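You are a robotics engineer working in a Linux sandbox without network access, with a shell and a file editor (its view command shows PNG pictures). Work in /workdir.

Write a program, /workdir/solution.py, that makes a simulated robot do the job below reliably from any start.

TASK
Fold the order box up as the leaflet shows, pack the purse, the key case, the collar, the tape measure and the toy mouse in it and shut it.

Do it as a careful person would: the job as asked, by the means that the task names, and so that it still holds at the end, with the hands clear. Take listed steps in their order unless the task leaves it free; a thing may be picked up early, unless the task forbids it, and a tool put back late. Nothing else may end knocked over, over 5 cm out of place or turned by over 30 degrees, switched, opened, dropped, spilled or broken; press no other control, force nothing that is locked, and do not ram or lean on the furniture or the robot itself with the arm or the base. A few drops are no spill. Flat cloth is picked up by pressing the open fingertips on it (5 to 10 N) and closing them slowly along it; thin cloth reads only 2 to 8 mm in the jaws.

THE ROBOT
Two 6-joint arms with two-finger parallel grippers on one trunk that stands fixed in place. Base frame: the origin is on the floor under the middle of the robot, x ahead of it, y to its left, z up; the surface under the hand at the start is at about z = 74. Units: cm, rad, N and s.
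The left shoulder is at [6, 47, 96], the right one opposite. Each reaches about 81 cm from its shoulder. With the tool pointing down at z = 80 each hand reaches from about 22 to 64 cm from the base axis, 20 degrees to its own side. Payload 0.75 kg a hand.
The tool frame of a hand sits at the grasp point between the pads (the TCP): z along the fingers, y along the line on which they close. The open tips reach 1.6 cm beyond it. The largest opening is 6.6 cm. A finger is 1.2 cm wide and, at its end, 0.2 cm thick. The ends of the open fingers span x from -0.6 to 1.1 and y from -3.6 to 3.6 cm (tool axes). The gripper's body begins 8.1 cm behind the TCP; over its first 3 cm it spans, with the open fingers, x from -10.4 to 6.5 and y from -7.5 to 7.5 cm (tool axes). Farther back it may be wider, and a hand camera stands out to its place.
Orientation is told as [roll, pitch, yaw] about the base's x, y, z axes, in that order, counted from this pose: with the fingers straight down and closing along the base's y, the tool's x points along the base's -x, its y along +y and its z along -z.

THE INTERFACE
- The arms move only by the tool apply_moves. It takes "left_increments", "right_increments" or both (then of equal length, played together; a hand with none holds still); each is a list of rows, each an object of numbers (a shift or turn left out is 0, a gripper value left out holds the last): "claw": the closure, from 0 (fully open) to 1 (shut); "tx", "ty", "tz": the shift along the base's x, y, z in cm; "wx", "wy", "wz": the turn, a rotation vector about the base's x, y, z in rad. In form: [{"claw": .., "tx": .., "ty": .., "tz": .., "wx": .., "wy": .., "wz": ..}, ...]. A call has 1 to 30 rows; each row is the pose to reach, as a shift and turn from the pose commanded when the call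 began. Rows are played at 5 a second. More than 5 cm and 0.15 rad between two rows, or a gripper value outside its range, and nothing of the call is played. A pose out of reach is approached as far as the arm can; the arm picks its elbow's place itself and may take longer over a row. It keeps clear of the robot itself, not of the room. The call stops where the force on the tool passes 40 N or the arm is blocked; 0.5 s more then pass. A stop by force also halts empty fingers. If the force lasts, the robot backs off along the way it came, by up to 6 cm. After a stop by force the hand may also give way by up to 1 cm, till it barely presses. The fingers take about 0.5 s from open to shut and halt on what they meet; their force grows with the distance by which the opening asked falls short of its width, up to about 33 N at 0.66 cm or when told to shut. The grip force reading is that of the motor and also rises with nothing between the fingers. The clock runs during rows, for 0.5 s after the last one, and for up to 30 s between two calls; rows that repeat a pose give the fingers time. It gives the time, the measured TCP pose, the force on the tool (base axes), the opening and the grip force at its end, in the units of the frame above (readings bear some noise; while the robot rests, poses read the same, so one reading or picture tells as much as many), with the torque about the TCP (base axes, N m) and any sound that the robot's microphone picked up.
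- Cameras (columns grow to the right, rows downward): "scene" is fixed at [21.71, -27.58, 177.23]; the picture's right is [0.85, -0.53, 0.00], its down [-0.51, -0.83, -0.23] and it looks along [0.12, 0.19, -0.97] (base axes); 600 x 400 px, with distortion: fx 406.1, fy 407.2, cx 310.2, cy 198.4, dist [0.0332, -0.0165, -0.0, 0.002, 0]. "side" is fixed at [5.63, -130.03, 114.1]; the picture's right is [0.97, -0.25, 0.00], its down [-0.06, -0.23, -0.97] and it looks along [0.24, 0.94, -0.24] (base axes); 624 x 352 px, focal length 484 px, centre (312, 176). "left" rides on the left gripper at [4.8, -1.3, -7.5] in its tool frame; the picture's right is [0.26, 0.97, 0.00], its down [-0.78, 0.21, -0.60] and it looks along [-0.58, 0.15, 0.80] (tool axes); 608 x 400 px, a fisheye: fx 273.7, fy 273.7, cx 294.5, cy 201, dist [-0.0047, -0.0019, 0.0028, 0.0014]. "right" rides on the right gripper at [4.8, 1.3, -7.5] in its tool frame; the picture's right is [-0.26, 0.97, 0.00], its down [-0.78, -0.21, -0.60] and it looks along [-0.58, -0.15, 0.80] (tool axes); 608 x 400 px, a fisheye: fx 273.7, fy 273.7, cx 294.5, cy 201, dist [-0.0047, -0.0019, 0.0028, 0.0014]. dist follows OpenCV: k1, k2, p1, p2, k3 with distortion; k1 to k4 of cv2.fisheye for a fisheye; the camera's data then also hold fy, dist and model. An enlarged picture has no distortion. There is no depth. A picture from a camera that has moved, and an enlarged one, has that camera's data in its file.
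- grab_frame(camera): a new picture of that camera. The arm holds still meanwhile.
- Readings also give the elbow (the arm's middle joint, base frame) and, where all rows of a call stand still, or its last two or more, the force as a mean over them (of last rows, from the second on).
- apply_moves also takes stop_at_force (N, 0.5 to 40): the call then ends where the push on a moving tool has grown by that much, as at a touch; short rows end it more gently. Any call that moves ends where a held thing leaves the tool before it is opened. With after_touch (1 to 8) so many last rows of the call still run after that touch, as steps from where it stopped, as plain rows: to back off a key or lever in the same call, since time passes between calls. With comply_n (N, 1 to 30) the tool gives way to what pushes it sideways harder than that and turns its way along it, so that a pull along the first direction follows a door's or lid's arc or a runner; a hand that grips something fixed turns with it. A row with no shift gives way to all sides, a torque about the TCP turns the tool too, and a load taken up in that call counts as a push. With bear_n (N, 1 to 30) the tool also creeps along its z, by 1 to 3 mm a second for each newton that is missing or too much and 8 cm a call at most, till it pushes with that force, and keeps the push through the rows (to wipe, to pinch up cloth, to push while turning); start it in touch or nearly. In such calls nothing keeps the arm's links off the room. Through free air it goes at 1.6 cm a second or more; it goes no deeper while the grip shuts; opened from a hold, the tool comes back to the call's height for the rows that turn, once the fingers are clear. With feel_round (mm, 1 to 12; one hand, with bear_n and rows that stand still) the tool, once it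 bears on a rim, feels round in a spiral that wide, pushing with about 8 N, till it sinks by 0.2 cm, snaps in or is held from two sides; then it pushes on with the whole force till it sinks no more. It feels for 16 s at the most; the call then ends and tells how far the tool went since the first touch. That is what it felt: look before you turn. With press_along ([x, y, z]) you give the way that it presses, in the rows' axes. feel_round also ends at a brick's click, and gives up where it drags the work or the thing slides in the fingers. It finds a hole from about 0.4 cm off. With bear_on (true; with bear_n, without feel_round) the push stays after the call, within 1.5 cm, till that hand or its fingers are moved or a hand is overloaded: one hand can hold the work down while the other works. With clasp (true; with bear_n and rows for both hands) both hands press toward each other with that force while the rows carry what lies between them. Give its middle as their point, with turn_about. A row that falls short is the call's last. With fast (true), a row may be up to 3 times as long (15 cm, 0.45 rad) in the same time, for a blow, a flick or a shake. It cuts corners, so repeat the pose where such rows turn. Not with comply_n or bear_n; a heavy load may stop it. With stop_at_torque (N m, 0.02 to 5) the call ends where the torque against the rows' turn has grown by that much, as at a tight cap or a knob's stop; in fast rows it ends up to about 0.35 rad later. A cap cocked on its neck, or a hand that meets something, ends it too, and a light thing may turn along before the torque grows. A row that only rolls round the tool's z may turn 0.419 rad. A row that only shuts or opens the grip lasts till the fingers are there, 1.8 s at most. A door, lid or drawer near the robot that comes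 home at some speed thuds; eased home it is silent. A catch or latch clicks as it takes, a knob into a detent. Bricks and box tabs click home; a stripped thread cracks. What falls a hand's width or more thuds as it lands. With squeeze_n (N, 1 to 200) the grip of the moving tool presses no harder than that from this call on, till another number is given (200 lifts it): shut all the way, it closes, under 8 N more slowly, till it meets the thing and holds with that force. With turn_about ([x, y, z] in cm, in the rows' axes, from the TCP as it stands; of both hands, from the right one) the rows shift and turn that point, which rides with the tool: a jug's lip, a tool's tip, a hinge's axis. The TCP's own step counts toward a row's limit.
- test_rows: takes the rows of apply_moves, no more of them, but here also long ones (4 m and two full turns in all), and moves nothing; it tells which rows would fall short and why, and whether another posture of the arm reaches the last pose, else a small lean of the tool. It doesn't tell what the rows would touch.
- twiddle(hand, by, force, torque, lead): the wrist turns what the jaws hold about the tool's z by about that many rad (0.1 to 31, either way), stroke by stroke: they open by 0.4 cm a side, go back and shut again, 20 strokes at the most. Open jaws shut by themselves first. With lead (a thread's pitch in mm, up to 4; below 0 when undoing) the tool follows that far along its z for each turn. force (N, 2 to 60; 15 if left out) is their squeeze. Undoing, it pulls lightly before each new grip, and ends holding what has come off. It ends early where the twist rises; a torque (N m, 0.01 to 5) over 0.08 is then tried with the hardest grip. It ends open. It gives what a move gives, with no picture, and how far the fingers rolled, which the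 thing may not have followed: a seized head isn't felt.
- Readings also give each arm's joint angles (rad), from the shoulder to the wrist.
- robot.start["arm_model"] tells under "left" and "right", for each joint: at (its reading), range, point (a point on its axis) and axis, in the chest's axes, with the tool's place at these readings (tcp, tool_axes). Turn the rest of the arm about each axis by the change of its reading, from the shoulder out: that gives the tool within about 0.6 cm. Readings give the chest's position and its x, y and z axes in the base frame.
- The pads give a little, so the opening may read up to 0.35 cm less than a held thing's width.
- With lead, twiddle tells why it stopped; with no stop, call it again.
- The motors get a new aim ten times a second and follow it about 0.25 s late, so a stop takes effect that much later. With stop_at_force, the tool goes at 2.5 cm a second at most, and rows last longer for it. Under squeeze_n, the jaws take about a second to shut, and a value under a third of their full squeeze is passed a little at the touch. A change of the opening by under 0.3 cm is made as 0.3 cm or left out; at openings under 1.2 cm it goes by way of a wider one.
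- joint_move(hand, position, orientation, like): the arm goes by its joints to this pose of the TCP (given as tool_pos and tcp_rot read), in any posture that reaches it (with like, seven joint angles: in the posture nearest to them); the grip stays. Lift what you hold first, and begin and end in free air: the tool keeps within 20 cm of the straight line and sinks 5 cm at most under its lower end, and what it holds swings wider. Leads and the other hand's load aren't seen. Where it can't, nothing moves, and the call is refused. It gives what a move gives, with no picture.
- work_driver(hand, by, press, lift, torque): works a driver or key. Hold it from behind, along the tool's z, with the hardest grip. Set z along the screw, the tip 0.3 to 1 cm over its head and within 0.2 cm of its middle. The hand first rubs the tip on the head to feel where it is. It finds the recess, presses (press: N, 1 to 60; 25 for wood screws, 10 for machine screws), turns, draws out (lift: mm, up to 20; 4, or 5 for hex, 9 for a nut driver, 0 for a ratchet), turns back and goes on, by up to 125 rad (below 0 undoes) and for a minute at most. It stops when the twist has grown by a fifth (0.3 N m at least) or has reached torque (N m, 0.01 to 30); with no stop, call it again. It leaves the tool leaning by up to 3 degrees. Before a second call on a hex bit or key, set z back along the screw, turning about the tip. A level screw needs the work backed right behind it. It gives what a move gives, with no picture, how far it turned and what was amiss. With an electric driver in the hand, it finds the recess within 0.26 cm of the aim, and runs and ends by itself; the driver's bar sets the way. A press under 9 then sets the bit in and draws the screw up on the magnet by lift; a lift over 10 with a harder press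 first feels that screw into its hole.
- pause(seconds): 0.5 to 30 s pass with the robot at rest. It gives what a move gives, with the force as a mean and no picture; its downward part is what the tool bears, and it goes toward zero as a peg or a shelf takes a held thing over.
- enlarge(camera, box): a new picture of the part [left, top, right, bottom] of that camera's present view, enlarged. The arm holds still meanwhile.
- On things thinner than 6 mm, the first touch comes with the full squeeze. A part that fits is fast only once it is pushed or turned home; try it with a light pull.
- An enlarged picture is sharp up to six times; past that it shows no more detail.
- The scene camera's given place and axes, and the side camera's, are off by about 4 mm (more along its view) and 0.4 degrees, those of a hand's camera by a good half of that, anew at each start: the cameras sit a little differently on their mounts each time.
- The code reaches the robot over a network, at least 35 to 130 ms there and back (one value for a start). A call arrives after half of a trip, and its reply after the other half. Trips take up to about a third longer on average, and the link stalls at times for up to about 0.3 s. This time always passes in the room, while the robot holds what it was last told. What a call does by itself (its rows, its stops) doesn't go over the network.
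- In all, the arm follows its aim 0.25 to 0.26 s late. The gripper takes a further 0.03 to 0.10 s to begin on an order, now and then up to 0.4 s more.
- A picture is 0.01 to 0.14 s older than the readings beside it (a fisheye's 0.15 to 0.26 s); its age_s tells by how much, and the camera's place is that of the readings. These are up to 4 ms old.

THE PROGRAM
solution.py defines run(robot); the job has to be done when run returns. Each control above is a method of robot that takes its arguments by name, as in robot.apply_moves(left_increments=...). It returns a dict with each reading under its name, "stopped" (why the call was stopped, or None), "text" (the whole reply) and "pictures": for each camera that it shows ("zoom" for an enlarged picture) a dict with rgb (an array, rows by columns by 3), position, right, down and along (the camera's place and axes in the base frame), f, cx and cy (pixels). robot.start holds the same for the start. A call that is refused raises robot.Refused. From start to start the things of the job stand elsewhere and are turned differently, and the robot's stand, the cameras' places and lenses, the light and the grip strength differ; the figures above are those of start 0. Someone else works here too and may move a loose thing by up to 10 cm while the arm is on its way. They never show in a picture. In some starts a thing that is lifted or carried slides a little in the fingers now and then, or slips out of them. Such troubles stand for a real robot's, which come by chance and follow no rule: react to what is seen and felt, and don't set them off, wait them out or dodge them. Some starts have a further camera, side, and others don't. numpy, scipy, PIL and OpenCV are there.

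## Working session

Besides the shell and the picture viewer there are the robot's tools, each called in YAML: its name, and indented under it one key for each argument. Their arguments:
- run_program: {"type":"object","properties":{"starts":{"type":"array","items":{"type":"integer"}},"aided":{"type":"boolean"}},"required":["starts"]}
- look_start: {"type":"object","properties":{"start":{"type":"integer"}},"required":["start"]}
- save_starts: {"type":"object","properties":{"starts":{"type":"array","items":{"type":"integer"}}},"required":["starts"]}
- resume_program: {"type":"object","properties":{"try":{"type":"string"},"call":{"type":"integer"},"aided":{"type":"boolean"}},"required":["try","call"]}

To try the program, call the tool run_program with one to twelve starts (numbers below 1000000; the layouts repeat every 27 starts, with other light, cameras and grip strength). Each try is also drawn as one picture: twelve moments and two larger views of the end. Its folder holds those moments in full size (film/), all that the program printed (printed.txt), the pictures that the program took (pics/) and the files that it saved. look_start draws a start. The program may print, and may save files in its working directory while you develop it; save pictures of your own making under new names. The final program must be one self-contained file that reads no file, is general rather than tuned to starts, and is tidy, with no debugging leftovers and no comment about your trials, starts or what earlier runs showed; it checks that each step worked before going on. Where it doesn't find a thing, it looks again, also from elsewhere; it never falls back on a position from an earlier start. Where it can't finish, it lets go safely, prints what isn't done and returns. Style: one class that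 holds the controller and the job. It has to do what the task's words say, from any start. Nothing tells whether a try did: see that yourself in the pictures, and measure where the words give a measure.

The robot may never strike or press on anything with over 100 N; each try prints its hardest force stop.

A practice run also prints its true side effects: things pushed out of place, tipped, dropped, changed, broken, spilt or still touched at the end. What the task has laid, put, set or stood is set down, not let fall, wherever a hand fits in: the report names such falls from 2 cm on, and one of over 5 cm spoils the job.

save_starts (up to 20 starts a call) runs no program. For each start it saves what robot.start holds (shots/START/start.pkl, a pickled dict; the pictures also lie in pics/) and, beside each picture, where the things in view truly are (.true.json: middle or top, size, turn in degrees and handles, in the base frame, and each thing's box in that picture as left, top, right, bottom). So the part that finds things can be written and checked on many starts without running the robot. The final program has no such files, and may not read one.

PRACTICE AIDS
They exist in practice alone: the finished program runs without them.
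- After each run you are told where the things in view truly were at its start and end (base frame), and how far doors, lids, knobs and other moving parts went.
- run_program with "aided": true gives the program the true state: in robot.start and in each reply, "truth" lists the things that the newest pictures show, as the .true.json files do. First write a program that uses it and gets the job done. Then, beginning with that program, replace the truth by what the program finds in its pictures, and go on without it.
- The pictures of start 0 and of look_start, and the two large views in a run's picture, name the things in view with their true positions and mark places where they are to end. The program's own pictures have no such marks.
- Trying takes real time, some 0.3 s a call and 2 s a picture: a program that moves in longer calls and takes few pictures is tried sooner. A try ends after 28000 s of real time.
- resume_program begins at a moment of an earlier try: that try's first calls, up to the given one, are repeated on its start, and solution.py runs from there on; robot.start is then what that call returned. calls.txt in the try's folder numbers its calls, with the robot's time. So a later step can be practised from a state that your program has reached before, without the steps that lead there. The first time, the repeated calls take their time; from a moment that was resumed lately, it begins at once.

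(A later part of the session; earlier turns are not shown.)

```bash
cd /workdir; cat src/00_head.py src/10_arms.py
```

```text
"""Folds the order box, packs the five goods in it and shuts it.

Units are cm, rad and s.  The box frame (u, v, z) has its origin under the middle of the base
panel, u across the box, v toward the front wall and z up from the table.
"""
import contextlib
import itertools
import re
from types import SimpleNamespace

import cv2
import numpy as np
from scipy import ndimage
from scipy.optimize import least_squares
from scipy.spatial.transform import Rotation

HANDS = ('left', 'right')
UP = np.array([0., 0., 1.])
HOME = np.diag([-1., 1., -1.])      # tool axes at roll = pitch = yaw = 0
JOINTS = [0, 1, 3, 4, 5, 6]         # the third reading belongs to no joint
ROW = ('tx', 'ty', 'tz', 'wx', 'wy', 'wz')
OPEN = 6.6
TIP = np.array([0.25, 0., 1.6])     # middle between the fingertips, in tool axes
CARD = 0.15
FREE = np.zeros(3)                  # no push
STIFFNESS = np.array([150, 290, 450, 95, 95, 20.]) * 100    # of the joints, N cm per rad

# Points on the outside of the shut fingers and of the gripper's body, in tool axes.
FINGERS = np.array([(.25 + side * (.6 + .36 * min(back, 6.5)), finger * (.01 + out * (.2 + .36 * min(back, 6.5))), 1.6 - back)
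                    for back in (0, .8, 1.6, 2.4, 3.5, 5, 6.5, 8) for side in (-1, 0, 1) for finger in (-1, 1)
                    for out in (0, 1)])
BODY = np.array([*itertools.product((-2.5, 2.5), (-7.5, -4, 0, 4, 7.5), (-8.1, -11)),
                 *itertools.product((-10.4, -6), (-3, 0, 3), (-9.5, -15)),
                 *itertools.product((4.5, 6.5), (-3, 0, 3), (-7.5, -11))])
CLEAR_X, CLEAR_Y = 64., 17.5        # the folding keeps to the near side and to the right of these

# The panels of the blank: what each hangs on, the way it lies from its crease, and its outline, which begins
# on that crease and runs anticlockwise.  Those on the far side (u > 0) are mirrored to the near side.
PANELS = {
    'base': (None, (0, 0), ((9.1, -8.45), (9.1, 8.45))),
    'front wall': ('base', (0, 1), ((9., 8.45), (9., 13.8))),
    'wall top': ('front wall', (0, 1), ((8.9, 13.8), (8.9, 14.3))),
    'inner wall': ('wall top', (0, 1), ((8.9, 14.3), (8.58, 19.69), (6.9, 19.69), (6.6, 19.89), (3.6, 19.89), (3.3, 19.69))),
    'back wall': ('base', (0, -1), ((-9., -8.45), (-9., -14.))),
    'lid': ('back wall', (0, -1), ((-8.8, -14.), (-8.8, -30.1))),
    'flap': ('lid', (0, -1), ((-8.3, -30.1), (-7.1, -34.7))),
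    'far wall': ('base', (1, 0), ((9.1, -8.2), (14.53, -8.2), (14.53, 8.25), (9.1, 8.25))),
    'far front ear': ('far wall', (0, 1), ((14.39, 8.25), (14.39, 12.25), (13.38, 14.29), (9.3, 14.29), (9.3, 8.25))),
    'far back ear': ('far wall', (0, -1), ((9.3, -8.2), (9.3, -14.09), (13.35, -14.09), (14.38, -12.08), (14.38, -8.2))),
    'far wing': ('lid', (1, 0), ((8.8, -29.59), (13.45, -27.73), (13.46, -19.5), (12.55, -17.67), (11.58, -16.18),
                                 (10.57, -15.1), (9.75, -14.58), (8.8, -14.3))),
}
for _name, (_parent, _way, _outline) in list(PANELS.items()):
    _mirrored = tuple((-u, v) for u, v in _outline[::-1])
    if _name.startswith('far'):
        PANELS[_name.replace('far', 'near')] = (_parent.replace('far', 'near'), (-_way[0], _way[1]), _mirrored)
    else:
        PANELS[_name] = (_parent, _way, _outline + _mirrored)

# Colours are log(red / green) and log(blue / green) against the white card.
WOOD, MAT = np.array([.165, -.27]), np.array([.3, -.04])
# The goods in the order of packing: size, roundness of the corners, colour and its spread, range of
# brightness, and their place in the box.
GOODS = {name: SimpleNamespace(size=size, corner=corner, colour=colour, spread=spread, light=light, slot=slot)
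         for name, size, corner, colour, spread, light, slot in (
             ('toy mouse', (4.3, 2.5), 1.25, (.04, -.035), .14, (.25, .8), (0, 0)),
             ('key case', (5.6, 3.), .7, (-.44, -.29), .36, (.15, .9), (4.6, -3.4)),
             ('purse', (5., 4.2), .7, (-.33, .39), .4, (.15, .9), (-4.6, -3.2)),
             ('tape measure', (4.1, 4.1), 2.05, (.24, -1.05), .45, (.45, 1.3), (4.3, 2.7)),
             ('collar', (4., 4.), 2., (.56, -.03), .26, (.1, .6), (-4.3, 2.7)))}

# An arm's errors: zero, play and sag of each joint, then shift and turn of its camera's mount.
ERROR_MEAN = np.r_[np.zeros(12), np.radians([0, .2, .5, 0, 0, 0]), np.zeros(6)]
ERROR_SPREAD = np.r_[np.radians([1, 1, 1, 2.5, 1.5, 2.5]), np.radians([.08, .08, .08, .15, .1, .25]),
                     np.radians([.01, .6, 1, 1, 1, .01]), [.15] * 3, [.004] * 3]


def spacing():
    """Weights on the panels' corners for points every half centimetre round them and just beyond; and their counts."""
    outlines = [np.array(outline) for _, _, outline in PANELS.values()]
    corners, weights, counts = iter(np.eye(sum(map(len, outlines)))), [], []
    for outline in outlines:
        own, before = [next(corners) for _ in outline], len(weights)
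        for k in range(len(outline)):
            count = int(2 * np.linalg.norm(outline[k] - outline[k - 1])) + 1
            weights += [[own[k - 1] + (own[k] - own[k - 1]) * (step + more) / count for more in (.5, .6)] for step in range(count)]
        counts.append(len(weights) - before)
    return *np.moveaxis(weights, 1, 0), counts


BETWEEN = spacing()


class Trouble(Exception):
    """A step did not work out."""


def unit(v):
    return np.asarray(v, float) / np.linalg.norm(v)


def turn(rotvec):
    return cv2.Rodrigues(np.asarray(rotvec, float))[0]


def rotvec(matrix):
    return Rotation.from_matrix(matrix).as_rotvec()


def axes(fingers, closing):
    """Tool axes with the fingers along one direction, closing as nearly as can be along another."""
    z = unit(fingers)
    y = unit(closing - z * (z @ closing))
    return np.c_[np.cross(y, z), y, z]


def heading(degrees):
    return np.array([np.cos(np.radians(degrees)), np.sin(np.radians(degrees)), 0.])


def project(cam, points):
    x, y, z = np.moveaxis((points - cam.position) @ cam.axes, -1, 0)
    k = cam.dist
    if cam.model == 'fisheye':
        r = np.hypot(x, y) + 1e-12
        t = np.minimum(np.arctan2(r, z), 1.5)
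        gain = t * (1 + k[0] * t ** 2 + k[1] * t ** 4 + k[2] * t ** 6 + k[3] * t ** 8) / r
        x, y = x * gain, y * gain
    else:
        x, y = x / np.maximum(z, 1e-3), y / np.maximum(z, 1e-3)
        if k is not None:
            r = np.minimum(x * x + y * y, 2)
            gain = 1 + k[0] * r + k[1] * r ** 2 + k[4] * r ** 3
            x, y = (x * gain + 2 * k[2] * x * y + k[3] * (r + 2 * x * x),
                    y * gain + 2 * k[3] * x * y + k[2] * (r + 2 * y * y))
    return np.stack([cam.cx + cam.fx * x, cam.cy + cam.fy * y], -1)


def nudged(cam, change):
    """The camera shifted by change[:3] and turned by change[3:]."""
    return SimpleNamespace(**{**vars(cam), 'position': cam.position + change[:3],
                              'axes': turn(change[3:]) @ cam.axes})


def plan(scale, low=(10, -75), high=(85, 55)):
    """A grid of points on the table's plan, so many to the centimetre; rows run along x."""
    return np.stack(np.meshgrid(*(np.arange(a, b, 1 / scale) for a, b in zip(low, high)), indexing='ij'), -1)


def contrast(tint, light, size):
    """How much each point differs from what lies so many points round it."""
    shade = np.clip(128 + 100 * np.dstack([tint, .3 * np.log(light)]), 0, 255).astype(np.uint8)
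    return np.linalg.norm(shade.astype(float) - cv2.medianBlur(shade, size), axis=-1) / 100


def sample(image, pixels):
    """The picture's colours at these places; black beyond its border."""
    return np.stack([ndimage.map_coordinates(image[..., k], [pixels[..., 1], pixels[..., 0]], order=1)
                     for k in range(3)], -1)


class BoxJob:
    """The controller of the two arms and the job that they do."""

    def __init__(self, robot):
        self.robot = robot
        self.table = 74.
        self.box = np.array([40., 0, 0])        # x, y and yaw of the base panel
        self.folds = dict.fromkeys(PANELS, 0.)      # degrees by which each panel is turned up
        self.scene_error = np.zeros(6)
        self.scene = self.camera(robot.start['pictures']['scene'])
        self.views = []                 # pictures of the flat blank, for the calibration
        self.places = []                # where the blank lay in them
        self.white = {}                 # the card's colour in each camera
        self.heights = None             # of what stands about, over the plan of the table
        self.mat = None                 # where that plan shows the mat
        self.standing = False           # whether the box's walls are up
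        self.goods = {}                 # x, y and yaw of each
        self.holder = None              # the hand that presses the box on the table
        self.carrying = False
        self.clicks = 0                 # heard so far
        self.leaflet = 99.              # x of the foot of the leaflet behind the work
        self.arms = {}
        for hand in HANDS:
            model = robot.start['arm_model'][hand]
            chest = np.array(robot.start['chest position'], float)
            axis = np.array(model['axis'], float)[JOINTS]
            self.arms[hand] = SimpleNamespace(
                at=np.array(model['at'])[JOINTS], limits=np.array(model['range'])[JOINTS],
                point=np.array(model['point'])[JOINTS] + chest, axis=axis / np.linalg.norm(axis, axis=1)[:, None],
                tcp=np.array(model['tcp']) + chest,
                tool=Rotation.from_matrix(np.array(model['tool_axes']).T).as_matrix(),
                error=ERROR_MEAN.copy(), way=np.ones(6), opening=OPEN, lost=True, parked=False)
        self.take(robot.start)

    # ---------------------------------------------------------------- arms

    def take(self, reply):
        self.reply = reply
        self.clicks += sum(line.count('click') for line in reply['text'].splitlines() if line.startswith('heard'))
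        for hand, arm in self.arms.items():
            arm.read = np.array(reply[hand + '_joint angles'])[JOINTS]

    def forward(self, arm, q):
        """TCP, tool axes, Jacobian and the weight on each joint, at joint angles q."""
        rot, shift, points, ways = np.eye(3), np.zeros(3), [], []
        for point, axis, angle in zip(arm.point, arm.axis, q - arm.at):
            points.append(rot @ point + shift)
            ways.append(rot @ axis)
            step = turn(ways[-1] * angle)
            rot, shift = step @ rot, step @ (shift - points[-1]) + points[-1]
        tcp, points, ways = rot @ arm.tcp + shift, np.array(points), np.array(ways)
        weight = np.zeros(6)
        for mass, centre, carriers in ((.35, points[2], 2), (.65, points[4], 3), (.25, tcp, 5)):
            weight[:carriers] -= mass * np.cross(ways, centre - points)[:carriers, 2] / 100
        return SimpleNamespace(tcp=tcp, tool=rot @ arm.tool, points=points, weight=weight,
                               jacobian=np.vstack([np.cross(ways, tcp - points).T, ways.T]))

    def inverse(self, arm, tcp, tool, q):
        """Joint angles near q for this pose, or None."""
        q, scale = np.array(q, float), np.array([1, 1, 1, 30, 30, 30.])
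        for _ in range(50):
            now = self.forward(arm, q)
            miss = np.r_[tcp - now.tcp, rotvec(tool @ now.tool.T)] * scale
            if np.abs(miss).max() < 2e-3:
                break
            jac = now.jacobian * scale[:, None]
            step = np.linalg.solve(jac.T @ jac + .3 * np.eye(6), jac.T @ miss)
            q += step * min(1, .3 / np.abs(step).max())
        inside = (q > arm.limits[:, 0] + .03).all() and (q < arm.limits[:, 1] - .03).all()
        return q if inside and np.abs(miss).max() < .05 and q[2] > .3 else None

    def posture(self, hand, tcp, tool):
        """The joint angles, with the elbow up and the forearm unrolled, for a pose; or None."""
        arm = self.arms[hand]
        was, out = arm.point[4] - arm.point[1], tcp - np.linalg.norm(arm.tcp - arm.point[4]) * tool[:, 2] - arm.point[1]
        if np.linalg.norm(out) > np.linalg.norm(arm.point[[1, 4]] - arm.point[2], axis=1).sum() + 1:
            return None
        waist = arm.at[0] + arm.axis[0, 2] * np.arctan2(np.cross(was, out)[2], was[:2] @ out[:2])
        q = np.array([waist, .4, 1.4, 0, 1.2, 0])
        pose = self.forward(arm, q)
        q[5] = np.clip(rotvec(tool @ pose.tool.T) @ pose.jacobian[3:, 5], -2.9, 2.9)
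        q = self.inverse(arm, tcp, tool, q)
        return q if q is not None and abs(q[3]) < 1.75 and q[4] > .15 else None

    @staticmethod
    def deviation(error, way, weight):
        """How far the joints truly stand from their readings."""
        return error[:6] + error[6:12] * way + error[12:18] * weight

    @staticmethod
    def lag(way, weight):
        """How far the joints' readings come to rest from their aim, by friction and weight."""
        forth = np.array([-3, -4 + 16 * weight[1], -2, -4, -4, -3])
        back = np.array([3, 5 + 75 * weight[1], 14, 4, 4, 3])
        return np.where(way > 0, forth, back) / 1000

    def angles(self, hand):
        arm = self.arms[hand]
        return arm.read + self.deviation(arm.error, arm.way, self.forward(arm, arm.read).weight)

    def tip(self, hand, finger=0):
        """Where a fingertip (finger = 1 or -1, on the tool's y) or the middle between them is."""
        now = self.forward(self.arms[hand], self.angles(hand))
        return now.tcp + now.tool @ (TIP + [0, finger * self.arms[hand].opening / 2, 0])

    def aim(self, hand, finger=0):
        """Where it has been sent."""
        arm = self.arms[hand]
        return arm.goal[0] + arm.goal[1] @ (TIP + [0, finger * arm.opening / 2, 0])

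    def synchronise(self, hand, rise=1.):
        """Rises a little by a move to an absolute pose, so that the commanded pose is known."""
        arm = self.arms[hand]
        now = self.forward(arm, arm.read)
        place = now.tcp + rise * UP
        self.take(self.robot.joint_move(hand=hand, position=place.tolist(),
                                        orientation=Rotation.from_matrix(now.tool @ HOME).as_euler('xyz').tolist()))
        arm.command = self.inverse(arm, place, now.tool, arm.read)
        if arm.command is None:
            arm.command = arm.read.copy()
        arm.origin, arm.lost = (place, now.tool), False
        self.settle(hand)

    def settle(self, hand):
        """Takes the hand's present pose for its goal."""
        arm = self.arms[hand]
        arm.last = self.angles(hand)
        now = self.forward(arm, arm.last)
        arm.goal, arm.push = (now.tcp, now.tool), FREE

    def line(self, hand, stops, finger=0, step=1.5):
        """Poses along straight lines through stops of (fingertip, tool axes, opening, push); None keeps one."""
        arm = self.arms[hand]
        was, poses = (self.aim(hand, finger), arm.goal[1], arm.opening, arm.push), []
        for stop in stops:
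            stop = (*stop, None, None, None) if isinstance(stop, tuple) else (stop, None, None, None)
            to = tuple(old if new is None else new for old, new in zip(was, stop))
            swing = rotvec(to[1] @ was[1].T)
            count = int(max(np.linalg.norm(to[0] - was[0]) / step, np.linalg.norm(swing) / .08,
                            abs(to[2] - was[2]) / (2 * step), np.linalg.norm(to[3] - was[3]) / 6)) + 1
            for share in np.arange(1, count + 1) / count:
                point, opening, push = (was[k] + (to[k] - was[k]) * share for k in (0, 2, 3))
                tool = turn(swing * share) @ was[1]
                lever = tool @ (TIP + [0, finger * opening / 2, 0])
                poses.append((point - lever, tool, opening, np.r_[push, np.cross(lever, push)]))
            was = to
        return poses

    def commands(self, hand, poses):
        """The joint aims that bring the hand truly along these poses, with their pushes."""
        arm = self.arms[hand]
        q, last, way, plan = self.angles(hand), arm.last, arm.way, []
        for tcp, tool, opening, wrench in poses:
            q = self.inverse(arm, tcp, tool, q)
            if q is None:
                raise Trouble(f'the {hand} hand does not reach {tcp.round(1)}')
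            pose = self.forward(arm, q)
            strain = pose.jacobian.T @ wrench / STIFFNESS
            moving = np.abs(q + .3 * strain - last) > .0015
            new_way = np.where(moving, np.sign(q + .3 * strain - last), way)
            friction = [self.deviation(arm.error, w, pose.weight) + self.lag(w, pose.weight) for w in (way, new_way)]
            if not plan and (new_way != way)[1:3].any():     # take up the friction before setting off
                plan.append((arm.command + friction[0] - friction[1], arm.opening))
            way, last = new_way, np.where(moving, q + .3 * strain, last)
            plan.append((q + strain - friction[1], opening))
        return plan, way, last

    def play(self, paths, rest=0, **options):
        """Moves the hands together along their poses and rests there for so many rows."""
        plans = {}
        for hand, poses in paths.items():
            arm = self.arms[hand]
            plans[hand], arm.way, arm.last = self.commands(hand, poses)
            arm.goal, arm.push, arm.parked = poses[-1][:2], poses[-1][3][:3], False
        count, first, slips = max(map(len, plans.values())) + rest, 0, 0
        while first < count:
            standing = {hand: [(arm.command, None)] for hand, arm in self.arms.items()}
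            rows = {hand: self.rows(hand, [plan[min(k, len(plan) - 1)] for k in range(first, min(first + 30, count))])
                    for hand, plan in plans.items()}
            stop = self.send(rows, **options)
            if not stop:
                first += 30
                continue
            # Card that touches both fingers passes for a held thing, and the robot stops when it lets go.
            slip, slips = re.search(r'row (\d+).*held thing left', stop), slips + 1
            if not slip or self.carrying or slips > 6:
                for hand in HANDS:
                    self.settle(hand)
                raise Trouble(f'a move was stopped: {stop}')
            first, plans = first + int(slip[1]) - 1, {**standing, **plans}

    def rows(self, hand, plan):
        """The rows of one call for these joint aims and openings."""
        arm, rows = self.arms[hand], []
        for arm.command, opening in plan:
            pose = self.forward(arm, arm.command)
            row = np.r_[pose.tcp - arm.origin[0], rotvec(pose.tool @ arm.origin[1].T)]
            rows.append(dict(zip(ROW, row.round(6).tolist())))
            if opening not in (None, arm.opening):
                rows[-1]['claw'], arm.opening = float(np.clip(1 - opening / OPEN, 0, 1)), opening
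        arm.origin = pose.tcp, pose.tool
        return rows

    def send(self, rows, **options):
        """Plays rows; if they fail, it tells why, and both hands' aims are then where they stand."""
        try:
            self.take(self.robot.apply_moves(**{hand + '_increments': rows[hand] for hand in rows}, **options))
            stop = self.reply['stopped'] or ('out of reach' if 'out of reach' in self.reply['text'] else None)
        except self.robot.Refused as refusal:
            stop = str(refusal)
        if stop:
            for hand, arm in self.arms.items():
                pose = self.forward(arm, arm.read)
                arm.command, arm.origin, arm.lost = arm.read.copy(), (pose.tcp, pose.tool), True
                arm.opening = self.width(hand)
        return stop

    def width(self, hand):
        return float(np.clip(self.reply[hand + '_grip_width'], 0, OPEN))

    def move(self, hand, *stops, finger=0, step=1.5, rest=0, **options):
        self.play({hand: self.line(hand, stops, finger, step)}, rest, **options)

    def flight(self, hand, point, tool, opening=None, finger=0, step=4.):
        """Poses of a flight through free air: the wrist unwinds, and the hand sinks no lower than a straight line."""
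        arm = self.arms[hand]
        if arm.lost:
            self.synchronise(hand)
        opening = arm.opening if opening is None else opening
        tcp = point - tool @ (TIP + [0, finger * opening / 2, 0])
        start, end = self.angles(hand), self.posture(hand, tcp, tool)
        if end is None:
            raise Trouble(f'the {hand} hand does not reach {tcp.round(1)}')
        begin = self.forward(arm, start).tcp
        speeds = [self.forward(arm, start + (end - start) * share).jacobian @ (end - start) for share in (0, .5, 1)]
        count = int(max(max(np.linalg.norm(s[:3]) / step, np.linalg.norm(s[3:]) / .125) for s in speeds)) + 2
        poses = []
        for share in np.arange(1, count + 1) / count:
            pose = self.forward(arm, start + (end - start) * share)
            floor = begin[2] + (tcp[2] - begin[2]) * share
            poses.append((pose.tcp + max(0, floor - pose.tcp[2]) * UP, pose.tool,
                          arm.opening + (opening - arm.opening) * share, np.zeros(6)))
        return poses

    def fly(self, hand, point, tool, opening=None, finger=0, rest=0):
        self.play({hand: self.flight(hand, point, tool, opening, finger)}, rest)

    def grip(self, hand, opening, newtons, rows=1):
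        """Closes the fingers toward an opening, no harder than that; gives the opening they come to."""
        self.send({hand: [{'claw': 1 - opening / OPEN}] * rows}, squeeze_n=newtons)
        self.arms[hand].opening = self.width(hand)
        return self.arms[hand].opening

    def wait(self, seconds):
        self.take(self.robot.pause(seconds=seconds))

    def park(self, *hands):
        """Draws the hands back and takes them out of the scene camera's view of the work."""
        hands, low = [hand for hand in hands if not self.arms[hand].parked], {}
        for hand in hands:
            fingers, height = self.arms[hand].goal[1][:, 2], self.aim(hand)[2] - self.table
            if height < 8:
                low[hand] = self.line(hand, [(self.aim(hand) + .6 * UP, None, None, FREE),
                                             self.aim(hand) + (9 - height) * fingers / min(fingers[2], -.7)], step=2.5)
        if low:
            self.play(low)
        if hands:
            self.play({hand: self.flight(hand, np.array([26, 46 if hand == 'left' else -52, self.table + 27]), HOME)
                       for hand in hands}, rest=1)
        for hand in hands:
            self.arms[hand].parked = True
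            self.holder = None if hand == self.holder else self.holder

    def let_go(self):
        """Opens the fingers and parks the hands."""
        self.carrying = False
        for hand in HANDS:
            if not self.arms[hand].parked:
                self.grip(hand, min(OPEN, self.width(hand) + 1), 200)
                self.settle(hand)
        self.park(*HANDS)

    def recover(self, trouble):
        print(f'Trying again, as {trouble}.')
        self.let_go()
```

```bash
cd /workdir; cat src/20_sight.py
```

```text
    # ---------------------------------------------------------------- cameras

    @staticmethod
    def camera(picture):
        return SimpleNamespace(
            image=cv2.GaussianBlur(np.asarray(picture['rgb'], np.float32), (0, 0), .6),
            position=np.array(picture['position'], float),
            axes=np.array([picture['right'], picture['down'], picture['along']], float).T,
            fx=picture['f'], fy=picture.get('fy', picture['f']), cx=picture['cx'], cy=picture['cy'],
            dist=picture.get('dist'), model=picture.get('model'))

    def overhead(self, centre=None, radius=None):
        """A picture of the scene camera, enlarged about a point if one is given."""
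        if centre is None:
            picture = self.robot.grab_frame(camera='scene')['pictures']['scene']
        else:
            size = np.array(self.scene.image.shape[1::-1], float)
            half = size * min(.5, self.scene.fx * radius / np.linalg.norm(centre - self.scene.position) / size[1])
            middle = np.clip(project(self.scene, centre), half, size - half)
            box = np.r_[middle - half, middle + half].round().astype(int).tolist()
            picture = self.robot.enlarge(camera='scene', box=box)['pictures']['zoom']
        cam = self.camera(picture)
        cam.hand, cam.given = None, (cam.position, cam.axes)
        return nudged(cam, self.scene_error)

    def snap(self, hand):
        """A picture of a hand's camera, placed where that camera truly is."""
        arm, reply = self.arms[hand], self.reply
        cam = self.camera(self.robot.grab_frame(camera=hand)['pictures'][hand])
        tool = Rotation.from_euler('xyz', reply[hand + '_tcp_rot']).as_matrix() @ HOME
        cam.mount = tool.T @ (cam.position - reply[hand + '_tool_pos']), tool.T @ cam.axes
        cam.hand, cam.read, cam.way = hand, arm.read.copy(), arm.way.copy()
        cam.weight = self.forward(arm, arm.read).weight
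        cam.position, cam.axes = self.mounted(cam, arm.error)
        return cam

    def mounted(self, cam, error):
        pose = self.forward(self.arms[cam.hand], cam.read + self.deviation(error, cam.way, cam.weight))
        return pose.tcp + pose.tool @ (cam.mount[0] + error[18:21]), pose.tool @ turn(error[21:]) @ cam.mount[1]

    # ---------------------------------------------------------------- the blank

    def at(self, u, v, z=0., box=None):
        x, y, _ = self.box if box is None else box
        return self.along(u, v, z, box) + [x, y, self.table]

    def along(self, u, v, z=0., box=None):
        yaw = (self.box if box is None else box)[2]
        return np.stack(np.broadcast_arrays(u, v, z), -1) @ turn(yaw * UP).T

    def local(self, point):
        return (point - self.at(0, 0)) @ turn(self.box[2] * UP)

    def panels(self, box=None, folds=None):
        """The corners of every panel, in the base frame."""
        box = self.box if box is None else box
        frames, corners = {None: (turn(box[2] * UP), self.at(0, 0, CARD / 2, box))}, []
        for (name, (parent, (du, dv), outline)), degrees in zip(PANELS.items(), self.folds.values() if folds is None else folds):
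            (rot, shift), outline = frames[parent], np.c_[outline, np.zeros(len(outline))]
            step = turn(np.radians(degrees) * np.array([dv, -du, 0]))
            frames[name] = rot, shift = rot @ step, shift + rot @ (outline[0] - step @ outline[0])
            corners.append(outline @ rot.T + shift + CARD / 2 * UP)
        return corners

    @staticmethod
    def rim(panels):
        """Points all round each panel, and points a little farther along its edge."""
        corners = np.concatenate(panels)
        return BETWEEN[0] @ corners, BETWEEN[1] @ corners

    @staticmethod
    def silhouette(polygons, shape):
        mask = np.zeros(shape[:2], np.uint8)
        for polygon in polygons:
            cv2.fillPoly(mask, [np.clip(polygon * 8, -1e5, 1e5).round().astype(np.int32)], 1, shift=3)
        return mask

    def edges(self, cam, panels, reach):
        """Seeks the box's outline against the table, up to reach pixels off: which rim points, where, which way."""
        points, ahead = self.rim(panels)
        pixels = project(cam, points)
        run = project(cam, ahead) - pixels
        out = run[:, ::-1] * [1, -1] / (np.linalg.norm(run, axis=1)[:, None] + 1e-9)
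        polygons = np.split(pixels, np.cumsum(BETWEEN[2])[:-1])
        mask = self.silhouette(polygons, cam.image.shape)
        inside = [np.max([ndimage.map_coordinates(mask, (pixels + side * gap * out).T[::-1], order=0)
                          for gap in (2.5, 4, 6)], 0).astype(int) for side in (-1, 1)]
        out *= (inside[0] - inside[1])[:, None]
        # The outside of a standing panel takes on the table's colour, so that its top would pass for its foot.
        normals = [unit(np.cross(corners[1] - corners[0], corners[-1] - corners[0])) for corners in panels]
        dull = self.silhouette([polygon for polygon, corners, normal in zip(polygons, panels, normals)
                                if normal @ (cam.position - corners[0]) < 0 and normal[2] > -.7], cam.image.shape)
        out *= 1 - ndimage.map_coordinates(dull, (pixels - 2 * out).T[::-1], order=0)[:, None]
        steps = np.arange(-reach - 3, reach + 3.01, .5)
        colour = sample(cam.image, pixels[:, None] + steps[:, None] * out[:, None]) + 5
        red, blue = colour[..., 0], colour[..., 2]
        drop = blue[:, 4:-8] - blue[:, 8:-4]
        pale = np.log(blue / red)
        card = (pale[:, :-12] - pale[:, 12:] > .15) & (blue[:, :-12] > 80) & (red[:, 12:] > .45 * red[:, :-12])
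        score, rows = np.where(card, drop, 0), np.arange(len(points))
        best = np.clip(score.argmax(1), 1, drop.shape[1] - 2)
        before, peak, after = (drop[rows, best + k] for k in (-1, 0, 1))
        found = (score[rows, best] > 10) & (peak >= before) & (peak >= after)
        offset = steps[6:-6][best] + .25 * (before - after) / np.minimum(before - 2 * peak + after, -1e-3)
        return found, (pixels + offset[:, None] * out)[found], out[found]

    def register(self, cam, reaches):
        """Places the camera so that the flat blank fits its picture; None if it does not."""
        panels, change = self.panels(), np.zeros(6)
        for reach in reaches:
            found, pixels, out = self.edges(nudged(cam, change), panels, reach)
            if found.sum() < 40:
                return None
            points = self.rim(panels)[0][found]
            fit = least_squares(lambda x: np.r_[((project(nudged(cam, x), points) - pixels) * out).sum(1), .3 * x[:3], 3 * x[3:]],
                                change, loss='cauchy', f_scale=max(reach / 6, .3))
            change = fit.x
        if (np.abs(fit.fun[:-6]) < .5).sum() < max(40, .7 * found.sum()):
            return None
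        placed = nudged(cam, change)
        spread = np.linalg.inv(fit.jac.T @ fit.jac) * .3 ** 2
        return SimpleNamespace(position=self.local(placed.position), axes=turn(-self.box[2] * UP) @ placed.axes,
                               spread=spread)

    def locate(self, cam, reaches=(16, 8, 4, 2), least=50):
        """Fits the box's place and its folds to its outline in a picture; True if they fit."""
        def misses(x):
            off = ((project(cam, self.rim(self.panels(x[:3], x[3:]))[0][found]) - pixels) * out).sum(1)
            return np.r_[off / np.sqrt(1 + (off / max(reach / 5, .6)) ** 2), (x - expected) / doubt]

        expected = x = np.r_[self.box, list(self.folds.values())]
        doubt = np.array([3, 3, .2] + [3 if degrees else .2 for degrees in self.folds.values()])
        for reach in reaches:
            found, pixels, out = self.edges(cam, self.panels(x[:3], x[3:]), reach)
            if found.sum() < least:
                return False
            fit = least_squares(misses, x, x_scale=doubt, max_nfev=12)
            x = fit.x
        spread = np.sqrt(np.diag(np.linalg.inv(fit.jac.T @ fit.jac)))
        self.quality = found.sum(), (np.abs(fit.fun[:-len(x)]) < .5).sum(), spread[:3] * [1, 1, 20]  #D
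        if (np.abs(fit.fun[:-len(x)]) < .5).sum() < max(least, .6 * found.sum()) or (spread[:3] * [1, 1, 20]).max() > .25:
            return False
        self.box = x[:3]
        self.seen = dict(zip(PANELS, x[3:]))  #D
        return True

    def judge(self, cam, names, settings):
        """Takes that setting of these panels' folds which fits a picture best, by outline and brown cut edges."""
        def outlines(setting):
            panels = self.panels(folds={**self.folds, **dict(zip(names, setting))}.values())
            return np.split(project(cam, self.rim(panels)[0]), np.cumsum(BETWEEN[2])[:-1])

        rgb = (cam.image + 4) / self.white[cam.hand]
        pale, lit = np.log(rgb[..., 2] / rgb[..., 0]), rgb.max(-1) > .25
        card = np.where(lit, np.clip((pale + .22) / .1, -1, 1), -.1)
        lines = cv2.dilate(cv2.morphologyEx(pale, cv2.MORPH_BLACKHAT, np.ones((7, 7))), np.ones((3, 3)))
        lines = np.clip(lines / .12, 0, 1) * ndimage.binary_erosion(lit, iterations=3)
        if 'ear' in names[0]:       # an ear shows against the base, while the box's own outline would mislead
            lines *= ndimage.binary_erosion(self.silhouette(outlines([90]), card.shape), iterations=7)
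        scores = []
        for setting in settings:
            polygons = outlines(setting)
            own = np.concatenate([polygon for name, polygon in zip(PANELS, polygons) if name in names])
            scores.append((card * self.silhouette(polygons, card.shape)).sum()
                          + 30 * ndimage.map_coordinates(lines, own.T[::-1], order=1).sum())
        self.folds.update(zip(names, settings[np.argmax(scores)]))

    def plan_view(self, cam, grid, height=0.):
        """The picture's colours at these points of the table's plan."""
        return sample(cam.image, project(cam, np.insert(grid, 2, self.table + height, -1))) + 4

    def balance(self, cam):
        """Notes the colour of white in this camera: by the flat blank and, as that may glare, the wood round it."""
        card, wood = (self.at(*plan(1, (-13 - more, -28 - more), (13 + more, 13 + more)).reshape(-1, 2).T)[:, :2]
                      for more in (0, 12))
        colours = self.plan_view(cam, card)
        self.white[cam.hand] = np.median(colours[colours[:, 1] > .75 * np.percentile(colours[:, 1], 95)], 0)
        tint, light = self.tints(cam, wood)
        tint = tint[(np.linalg.norm(tint - WOOD, axis=1) < .15) & (light > .5)]
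        if len(tint) > 50:
            self.white[cam.hand][::2] *= np.exp(np.median(tint, 0) - WOOD)

    def tints(self, cam, grid, height=0.):
        """Colour and brightness at these points of the table's plan."""
        rgb = self.plan_view(cam, grid, height) / self.white[cam.hand]
        return np.log(rgb[..., ::2] / rgb[..., 1:2]), rgb.max(-1)

    def search(self, cam):
        """Seeks the box, folded as it should be by now, anywhere on the table."""
        view = self.plan_view(cam, plan(2))
        pale, bright = np.log(view[..., 2] / view[..., 0]), view[..., 1]
        lit = bright > .55 * np.percentile(bright, 90)
        card = np.where(lit & (pale > np.percentile(pale[lit], [20, 85]).mean()), 1, -1).astype(np.float32)
        card = cv2.copyMakeBorder(card, 80, 80, 80, 80, cv2.BORDER_CONSTANT, value=-1)
        best, (x, y, turned) = (-np.inf,), self.box
        for yaw in turned + np.radians(np.arange(-60, 61, 3) if self.places else np.arange(-180, 180, 3)):
            shadows = (cam.position + (corners - cam.position) * (self.table - cam.position[2]) / (corners[:, 2:] - cam.position[2])
                       for corners in self.panels((x, y, yaw)))
            inside = self.silhouette([(shadow[:, 1::-1] - [y, x]) * 2 + 80 for shadow in shadows], (161, 161))
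            ring = cv2.dilate(inside, np.ones((11, 11))) - inside
            score = cv2.matchTemplate(card, (inside / inside.sum() - ring / ring.sum()).astype(np.float32), cv2.TM_CCORR)
            if self.places:
                score -= np.linalg.norm(plan(2) - [x, y], axis=-1) > 16
            row, column = np.unravel_index(score.argmax(), score.shape)
            best = max(best, (score.max(), 10 + row / 2, -75 + column / 2, yaw))
        self.box = np.array(best[1:])

    def look(self):
        """Finds the box afresh; the hands go out of the view, though one that holds it only if it must."""
        self.park(*(hand for hand in HANDS if hand != self.holder))
        was = self.box
        for attempt in range(3):
            if attempt:
                self.park(*HANDS)
                self.search(self.overhead())
            if self.locate(self.overhead(self.at(0, -7), 30 + 6 * attempt), least=50 if self.holder else 80):
                return
            self.box = was
        raise Trouble('the box is not to be seen')

    def viewpoints(self, hand):
        """Fingertip places and tool axes from which a hand sees the flat blank, with its joints set variously."""
        side = 1 if hand == 'left' else -1
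        for u, v, z, lean, yaw in ((-8, 13, 15, 0, -70), (4, 12, 14, 20, -130), (3, 10, 14, 30, -80),
                                   (-10, 7, 14, 20, 10), (-6, 20, 12, 0, -110), (-10, 10, 14, 0, -20)):
            tool = turn([-side * np.radians(lean), 0, 0]) @ turn(side * np.radians(yaw) * UP) @ HOME
            point = np.maximum(self.at(u, side * (v + 3) - 3, z), [29, -99, 0])
            for nearer in range(0, 24, 2):
                q = self.posture(hand, point + [0, side * nearer, 0] - tool @ TIP, tool)
                if q is not None and q[2] > .6:
                    yield point + [0, side * nearer, 0], tool
                    break

    def survey(self, hand):
        """Looks at the flat blank from all round, and fits the arms' errors; the hands are parked."""
        for _ in range(3):
            self.search(self.overhead())
            self.look()
            views, place = [], len(self.places)
            for point, tool in self.viewpoints(hand):
                self.fly(hand, point, tool, OPEN, rest=2)
                cam = self.snap(hand)
                seen = self.register(cam, (35, 20, 10, 4, 2))
                if seen:
                    if hand not in self.white:
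                        self.balance(cam)
                    cam.image = None
                    views.append((hand, place, cam, seen))
            self.park(hand)
            before, cam = self.box.copy(), self.overhead(self.at(0, -7), 32)
            seen = self.locate(cam) and np.abs((self.box - before) * [1, 1, 20]).max() < .3 and self.register(cam, (5, 2))
            if seen and len(views) >= 4:
                self.places.append(self.box.copy())
                self.views += [*views, (None, place, cam.given, seen)]
                return self.calibrate()
        raise Trouble(f'the {hand} hand does not get a good look at the flat box')

    def calibrate(self):
        """Fits the arms' errors, the scene camera's and the blank's places to all views of the blank."""
        floor = np.diag([.04] * 3 + [.002] * 3) ** 2
        weights = [np.linalg.cholesky(np.linalg.inv(seen.spread + (floor if hand else floor / 100))).T
                   for hand, _, _, seen in self.views]

        def misses(x):
            errors, scene, places = dict(zip(HANDS, x[:48].reshape(2, 24))), x[48:54], x[55:].reshape(-1, 3)
            out = [(errors[hand] - ERROR_MEAN) / ERROR_SPREAD for hand in HANDS]
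            out += [scene / ([.5] * 3 + [.007] * 3), [(x[54] - 74) / .3], (places - self.places).ravel() / 5]
            for (hand, place, cam, seen), weight in zip(self.views, weights):
                position, rot = self.mounted(cam, errors[hand]) if hand else (cam[0] + scene[:3], turn(scene[3:]) @ cam[1])
                frame = turn(places[place, 2] * UP)
                out.append(weight @ np.r_[frame @ seen.position + [*places[place, :2], x[54]] - position,
                                          rotvec(frame @ seen.axes @ rot.T)])
            return np.concatenate(out)

        start = np.r_[self.arms['left'].error, self.arms['right'].error, self.scene_error, self.table,
                      np.ravel(self.places)]
        fit = least_squares(misses, start, x_scale='jac', max_nfev=10)
        fit = least_squares(misses, fit.x, loss='soft_l1', f_scale=2, x_scale='jac', max_nfev=15)
        self.arms['left'].error, self.arms['right'].error = fit.x[:24], fit.x[24:48]
        self.scene_error, self.table = fit.x[48:54], fit.x[54]
        self.places = list(fit.x[55:].reshape(-1, 3))
        self.box = self.places[-1].copy()
        self.misfit = fit.fun[55 + 3 * len(self.places):].reshape(-1, 6)  #D
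        for hand in HANDS:
            self.settle(hand)
```

```bash
cd /workdir; cat src/25_goods.py
```

```text
    # ---------------------------------------------------------------- the goods

    def off_box(self):
        """How far each point of the plan is from the box."""
        mask = self.silhouette([(corners[:, 1::-1] - [-75, 10]) * 2 for corners in self.panels()], plan(2).shape)
        return ndimage.distance_transform_edt(1 - mask) / 2

    def map_table(self):
        """Notes how high things stand about the table, and finds the goods; the hands are parked."""
        cam, grid = self.overhead(), plan(2)
        self.balance(cam)
        tint, light = self.tints(cam, grid)
        share = np.clip((tint - WOOD) @ (MAT - WOOD) / ((MAT - WOOD) ** 2).sum(), 0, 1)
        foreign = np.linalg.norm(tint - WOOD - share[..., None] * (MAT - WOOD), axis=-1) > .12
        spotted = contrast(tint, light, 11) > .09
        bare = self.off_box() > 1.3
        bulky = ndimage.binary_opening(foreign & bare, np.ones((12, 12)))
        leaflets = ndimage.binary_opening(ndimage.median_filter(foreign, 7) & bare & (grid[..., 0] > 52), np.ones((17, 5)))
        self.heights = np.maximum(4.2 * bulky, np.minimum(27, np.maximum.accumulate(leaflets, 0).cumsum(0)))
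        self.heights[grid[..., 0] < 18] = 12
        self.leaflet = grid[leaflets & (np.abs(grid[..., 1] + 17) < 25), 0].min(initial=99)
        self.mat = ndimage.median_filter(share, 11) > .5
        self.find(*GOODS)
        for x, y, _ in self.goods.values():
            bare &= np.linalg.norm(grid - [x, y], axis=-1) > 3.8
        self.heights = np.maximum(self.heights, 2.5 * ndimage.binary_opening((foreign | spotted) & bare, np.ones((2, 2))))

    @staticmethod
    def read_plan(values, points):
        return ndimage.map_coordinates(values, np.moveaxis((points[..., :2] - [10, -75]) * 2, -1, 0),
                                       order=1, mode='nearest')

    def relief(self, name):
        """The heights over the plan of all but this good."""
        grid, heights = plan(2), self.heights.copy()
        for other, (x, y, yaw) in self.goods.items():
            if other != name:
                heights = np.maximum(heights, 2 * (self.outside(other, grid - [x, y], yaw) < .1))
        if self.standing:
            u, v, _ = np.moveaxis(self.local(np.insert(grid, 2, 0, -1)), -1, 0)
            walls = np.abs(np.maximum(np.abs(u) - 9.1, np.abs(v) - 8.2)) < .3
            heights = np.maximum(heights, np.where((np.abs(u) < 9.4) & (-30 < v) & (v < -8.4), -.7 * v - 2, 5.6 * walls))
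        return heights

    @staticmethod
    def outside(name, offsets, yaw):
        """How far these offsets from a good's middle lie outside its outline."""
        good = GOODS[name]
        beyond = np.abs(offsets @ turn(yaw * UP)[:2, :2]) - np.array(good.size) / 2 + good.corner
        return np.linalg.norm(np.maximum(beyond, 0), axis=-1) + np.minimum(beyond.max(-1), 0) - good.corner

    def spot(self, cam, name, middle, reach):
        """Seeks a good in a picture, that far round a point of the plan; True if it was found."""
        good, scale = GOODS[name], 4 if reach > 15 else 8
        grid = plan(scale, np.subtract(middle, reach + 4), np.add(middle, reach + 4))
        tint, light = self.tints(cam, grid, 1.)
        alike = (np.clip(3.5 * (1 - np.linalg.norm(tint - good.colour, axis=-1) / good.spread), 0, 1)
                 * np.clip((contrast(tint, light, 9 * scale + 1) - .06) / .04, 0, 1)
                 * (good.light[0] < light) * (light < good.light[1])).astype(np.float32)
        u, v, _ = np.moveaxis(self.local(np.insert(grid, 2, 0, -1)), -1, 0)
        core, wrong, doubt = np.s_[4 * scale:-4 * scale, 4 * scale:-4 * scale], alike, 0
        if name == 'toy mouse':     # unlike the grey things on a leaflet, and shadows on the card, it has pink ears
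            paper = (np.linalg.norm(tint, axis=-1) < .15) & (light > .35) & ((np.abs(u) > 15.5) | (np.abs(v + 7.5) > 28))
            pink = np.clip((tint - [.12, -.12]) / .08, 0, 1).prod(-1)
            wrong = np.maximum(alike, 2 * paper).astype(np.float32)
            doubt = .3 * (1 - ndimage.maximum_filter(pink, 5 * scale)[core])
        offsets, best = plan(scale, (-4, -4), (4.01, 4.01)), (.55, None)
        for yaw in np.radians(np.arange(0, 180 if good.size[0] > good.size[1] else 1, 24 / scale)):
            off = self.outside(name, offsets, yaw)
            inside, ring = (off < 0) & (off > (-.9 if name == 'collar' else -9)), (off > 0) & (off < 1)
            score = (cv2.matchTemplate(alike, (inside / inside.sum()).astype(np.float32), cv2.TM_CCORR)
                     - cv2.matchTemplate(wrong, (ring / ring.sum()).astype(np.float32), cv2.TM_CCORR) - doubt)
            if score.max() > best[0]:
                best = score.max(), np.r_[grid[core].reshape(-1, 2)[score.argmax()], yaw]
        self.score = best[0]  #D
        if best[1] is not None:
            self.goods[name] = best[1]
        return best[1] is not None

    def find(self, *names):
        """Finds goods anywhere on the table: from above, and failing that with the left hand's camera."""
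        def pictures():
            for x, y, radius in ((34, 12, 20), (58, 12, 20), (46, -10, 22), (46, 32, 22), (46, 0, 45)):
                yield self.overhead(np.array([x, y, self.table]), radius)
            for x, y in ((58, 18), (44, 8), (36, 22), (48, 34), (48, -2), (34, -5)):
                point = np.array([x, y, self.table + 15])
                self.fly('left', point, self.leaning('left', point, 25), OPEN, rest=2)
                yield self.snap('left')

        for cam in pictures():
            names = [name for name in names if not self.spot(cam, name, (47, 5), 36)]
            if not names:
                return
        raise Trouble(f'the {" and the ".join(names)} is not to be seen')

    def approach(self, hands, name, point, closings, height=.9, like=None):
        """The best way for a hand to be round a good at a point: clear of other things and within reach.

        closings are (direction, the good's width that way, cost); like is a lean to keep near to.
        """
        heights, ways = ndimage.maximum_filter(self.relief(name), 3), []
        for (yaw, width, cost), lean, tilt, flip in itertools.product(
                closings, (0, 8, -8, 16, -16, 23, -23, 29, -29, 34, -34, 39, -39, -44), (0, 7, -7, 14, -14), (0, np.pi)):
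            tool = turn((yaw + flip - np.pi / 2) * UP) @ turn([np.radians(tilt), 0, 0]) @ turn([0, np.radians(lean), 0]) @ HOME
            opening = min(OPEN, width + (2 if like is None else 1))
            low = .3 + .6 * abs(tool[2, 0]) + width / 2 * abs(tool[2, 1])
            tip = np.r_[point[:2], self.table + height] + tool[:, 2] * (.9 - low) / -tool[2, 2]
            hull = tip + (np.r_[FINGERS + np.sign(FINGERS) * [0, opening / 2, 0], BODY] - TIP) @ tool.T
            room = self.read_plan(heights, hull)
            clash = np.max(np.where(room > .5, room + .6, 0) + self.table - hull[:, 2], initial=0)
            clash += np.max(self.table + 2.2 - hull[len(FINGERS):, 2], initial=0)
            cost += abs(lean) + 3 * abs(tilt) + 25 * clash + (0 if like is None else 1.2 * abs(lean - like))
            for hand in hands:
                swing = np.linalg.norm(rotvec(tool @ self.arms[hand].goal[1].T))
                ways.append(SimpleNamespace(hand=hand, tip=tip, tool=tool, yaw=yaw, width=width, opening=opening, lean=lean,
                                            clash=clash, cost=cost + 2 * swing + 40 * (hand == 'right')))
        for way in sorted(ways, key=lambda way: way.cost):
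            postures = (self.posture(way.hand, way.tip - way.tool @ TIP - way.tool[:, 2] * back, way.tool) for back in (0, 8))
            if all(q is not None and q[2] > .42 and abs(q[5]) < 2.8 for q in postures):
                return way
        raise Trouble(f'no hand reaches the {name} at {np.round(point[:2])}')

    def pick(self, name):
        """Takes hold of a good, looking at it once more from close above; gives the way it is held."""
        was, (length, width) = self.goods[name], GOODS[name].size
        across = was[2] + np.pi / 2
        closings = {'purse': [(across, width, 0), (was[2], length, 8)],
                    'key case': [(across, width, 0), (was[2], length, 45)],
                    'toy mouse': [(across + off, width + 2 * off ** 2, 250 * off ** 2) for off in (0, .2, -.2, .45, -.45)]}
        way = self.approach(HANDS, name, was, closings.get(name, [(yaw, width, 0) for yaw in np.arange(12) * np.pi / 12]))
        self.fly(way.hand, way.tip - 8.5 * way.tool[:, 2], way.tool, OPEN, rest=2)
        cam = self.snap(way.hand)
        seen = self.spot(cam, name, was[:2], 5)
        shift, swing = np.r_[self.goods[name][:2] - was[:2], 0], np.sin(self.goods[name][2] - was[2])
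        steep = np.linalg.norm(cam.position[:2] - was[:2]) < .55 * (cam.position[2] - self.table)
        print('  pick', name, way.hand, 'lean', way.lean, 'w', round(way.width, 1), 'clash', round(way.clash, 1), 'shift', shift[:2], round(swing * 57), 'score', round(self.score, 2), 'steep' * int(steep))  #D
        if not seen or np.linalg.norm(shift) > (1 if steep else 1.8) or abs(swing) > (.3 if steep else .5):
            raise Trouble(f'the {name} has moved')
        way.tip = way.tip + shift * steep       # a slanting view is less exact than that from overhead
        self.move(way.hand, (way.tip - 3 * way.tool[:, 2], None, way.opening), step=2)
        self.move(way.hand, way.tip, step=.8, rest=1)
        self.watch(name, way, 'down')  #D
        way.width, expected = self.grip(way.hand, 0, 8 if name == 'toy mouse' else 14, 2), way.width
        print('  width', way.width)  #D
        if not min(expected, width) - .7 < way.width < expected + .8:
            raise Trouble(f'the {name} is not in the fingers')
        return way

    def set_down(self, name, held, point, closings):
        """Carries a held good to a point, no higher than need be, and sets it down."""
        hand, heights = held.hand, ndimage.maximum_filter(self.relief(name), 17)
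        way = self.approach([hand], name, point, [(yaw, held.width, 0) for yaw in closings], like=held.lean)
        pitch = abs(np.sin(np.radians(way.lean - held.lean)))
        track = np.linspace(held.tip, way.tip, 30)
        lift = (min(6.5, max(2, self.read_plan(heights, track).max())) + 1 + 2.5 * pitch) * UP
        way.tip = way.tip + (.05 + pitch) * UP
        print('  put', name, np.round(point[:2], 1), 'lean', way.lean, 'clash', round(way.clash, 1), 'lift', lift[2].round(1))  #D
        self.carrying = True
        self.move(hand, held.tip + lift, step=1.2)
        self.play({hand: self.flight(hand, way.tip + lift, way.tool, step=2.5)})
        self.move(hand, way.tip + 1.2 * UP, step=1.5)
        self.move(hand, (way.tip, None, None, -1.5 * UP), step=.5, rest=1)
        self.carrying = False
        self.goods[name][:2] = point[:2]
        self.grip(hand, min(OPEN, held.width + 1.1), 200, 2)
        self.move(hand, (way.tip - 3 * way.tool[:, 2], None, None, FREE), way.tip - 6 * way.tool[:, 2],
                  (way.tip - 9 * way.tool[:, 2], None, OPEN))

    def free_spot(self, name, hand):
        """A clear place for a good beside the work, or as near to that as the hand reaches."""
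        grid = plan(2)
        x, y = np.moveaxis(grid, -1, 0)
        room = ndimage.distance_transform_edt(self.relief(name) < .5) / 2
        far = np.linalg.norm(grid - self.arms[hand].point[1, :2], axis=-1)
        cost = (20 * np.maximum(0, 4.2 - room) + 2 * np.maximum(0, 5.5 - room) + 5 * np.maximum(0, CLEAR_Y + 2.5 - y)
                + .15 * np.linalg.norm(grid - [48, 18], axis=-1) + .5 * np.maximum(0, far - 58)
                + (6 * ndimage.maximum_filter(self.mat, 11) if name == 'collar' else 0))
        if hand == 'left':
            cost += 30 * (self.off_box() < 3.5)
        cost[(far > 64) | (far < 30) | (x < 31)] = np.inf
        return grid[np.unravel_index(cost.argmin(), cost.shape)]

    def lies_right(self, name, in_box):
        """Looks for a good and for the box; True if it lies in the box, or else out of the way of the folding."""
        self.park(*HANDS)
        if in_box:
            self.look()
        was = self.goods[name][:2]
        if not self.spot(self.overhead(np.r_[was, self.table], 13), name, was, 10):
            self.find(name)
            self.park(*HANDS)
        x, y, yaw = self.goods[name]
        print('  see', name, self.goods[name][:2] - was, round(self.score, 2))  #D
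        if not in_box:
            return (y > CLEAR_Y or x > CLEAR_X) and self.read_plan(self.off_box(), np.array([[x, y]])) > 2.6
        rim = plan(4, (-3, -3), (3, 3))
        u, v, _ = self.local(np.insert(rim[self.outside(name, rim, yaw) < 0] + [x, y], 2, 0, -1)).T
        return np.abs(u).max() < 8.2 and -8.2 < v.min() and v.max() < 7.2

    def bring(self, name, into_box):
        """Sees to it that a good lies in the box, or else out of the way of the folding."""
        for _ in range(10):
            if self.lies_right(name, into_box):
                return
            try:
                held = self.pick(name)
                if into_box and held.hand == 'left' and held.width < 5.2:
                    across = self.box[2] + (0 if name == 'toy mouse' else np.pi / 2)
                    self.set_down(name, held, self.at(*GOODS[name].slot), [across])
                else:
                    self.set_down(name, held, self.free_spot(name, held.hand), np.radians(range(0, 180, 20)))
            except Trouble as trouble:
                self.recover(trouble)
        raise Trouble(f'the {name} is not {"in the box" if into_box else "out of the way"}')
```

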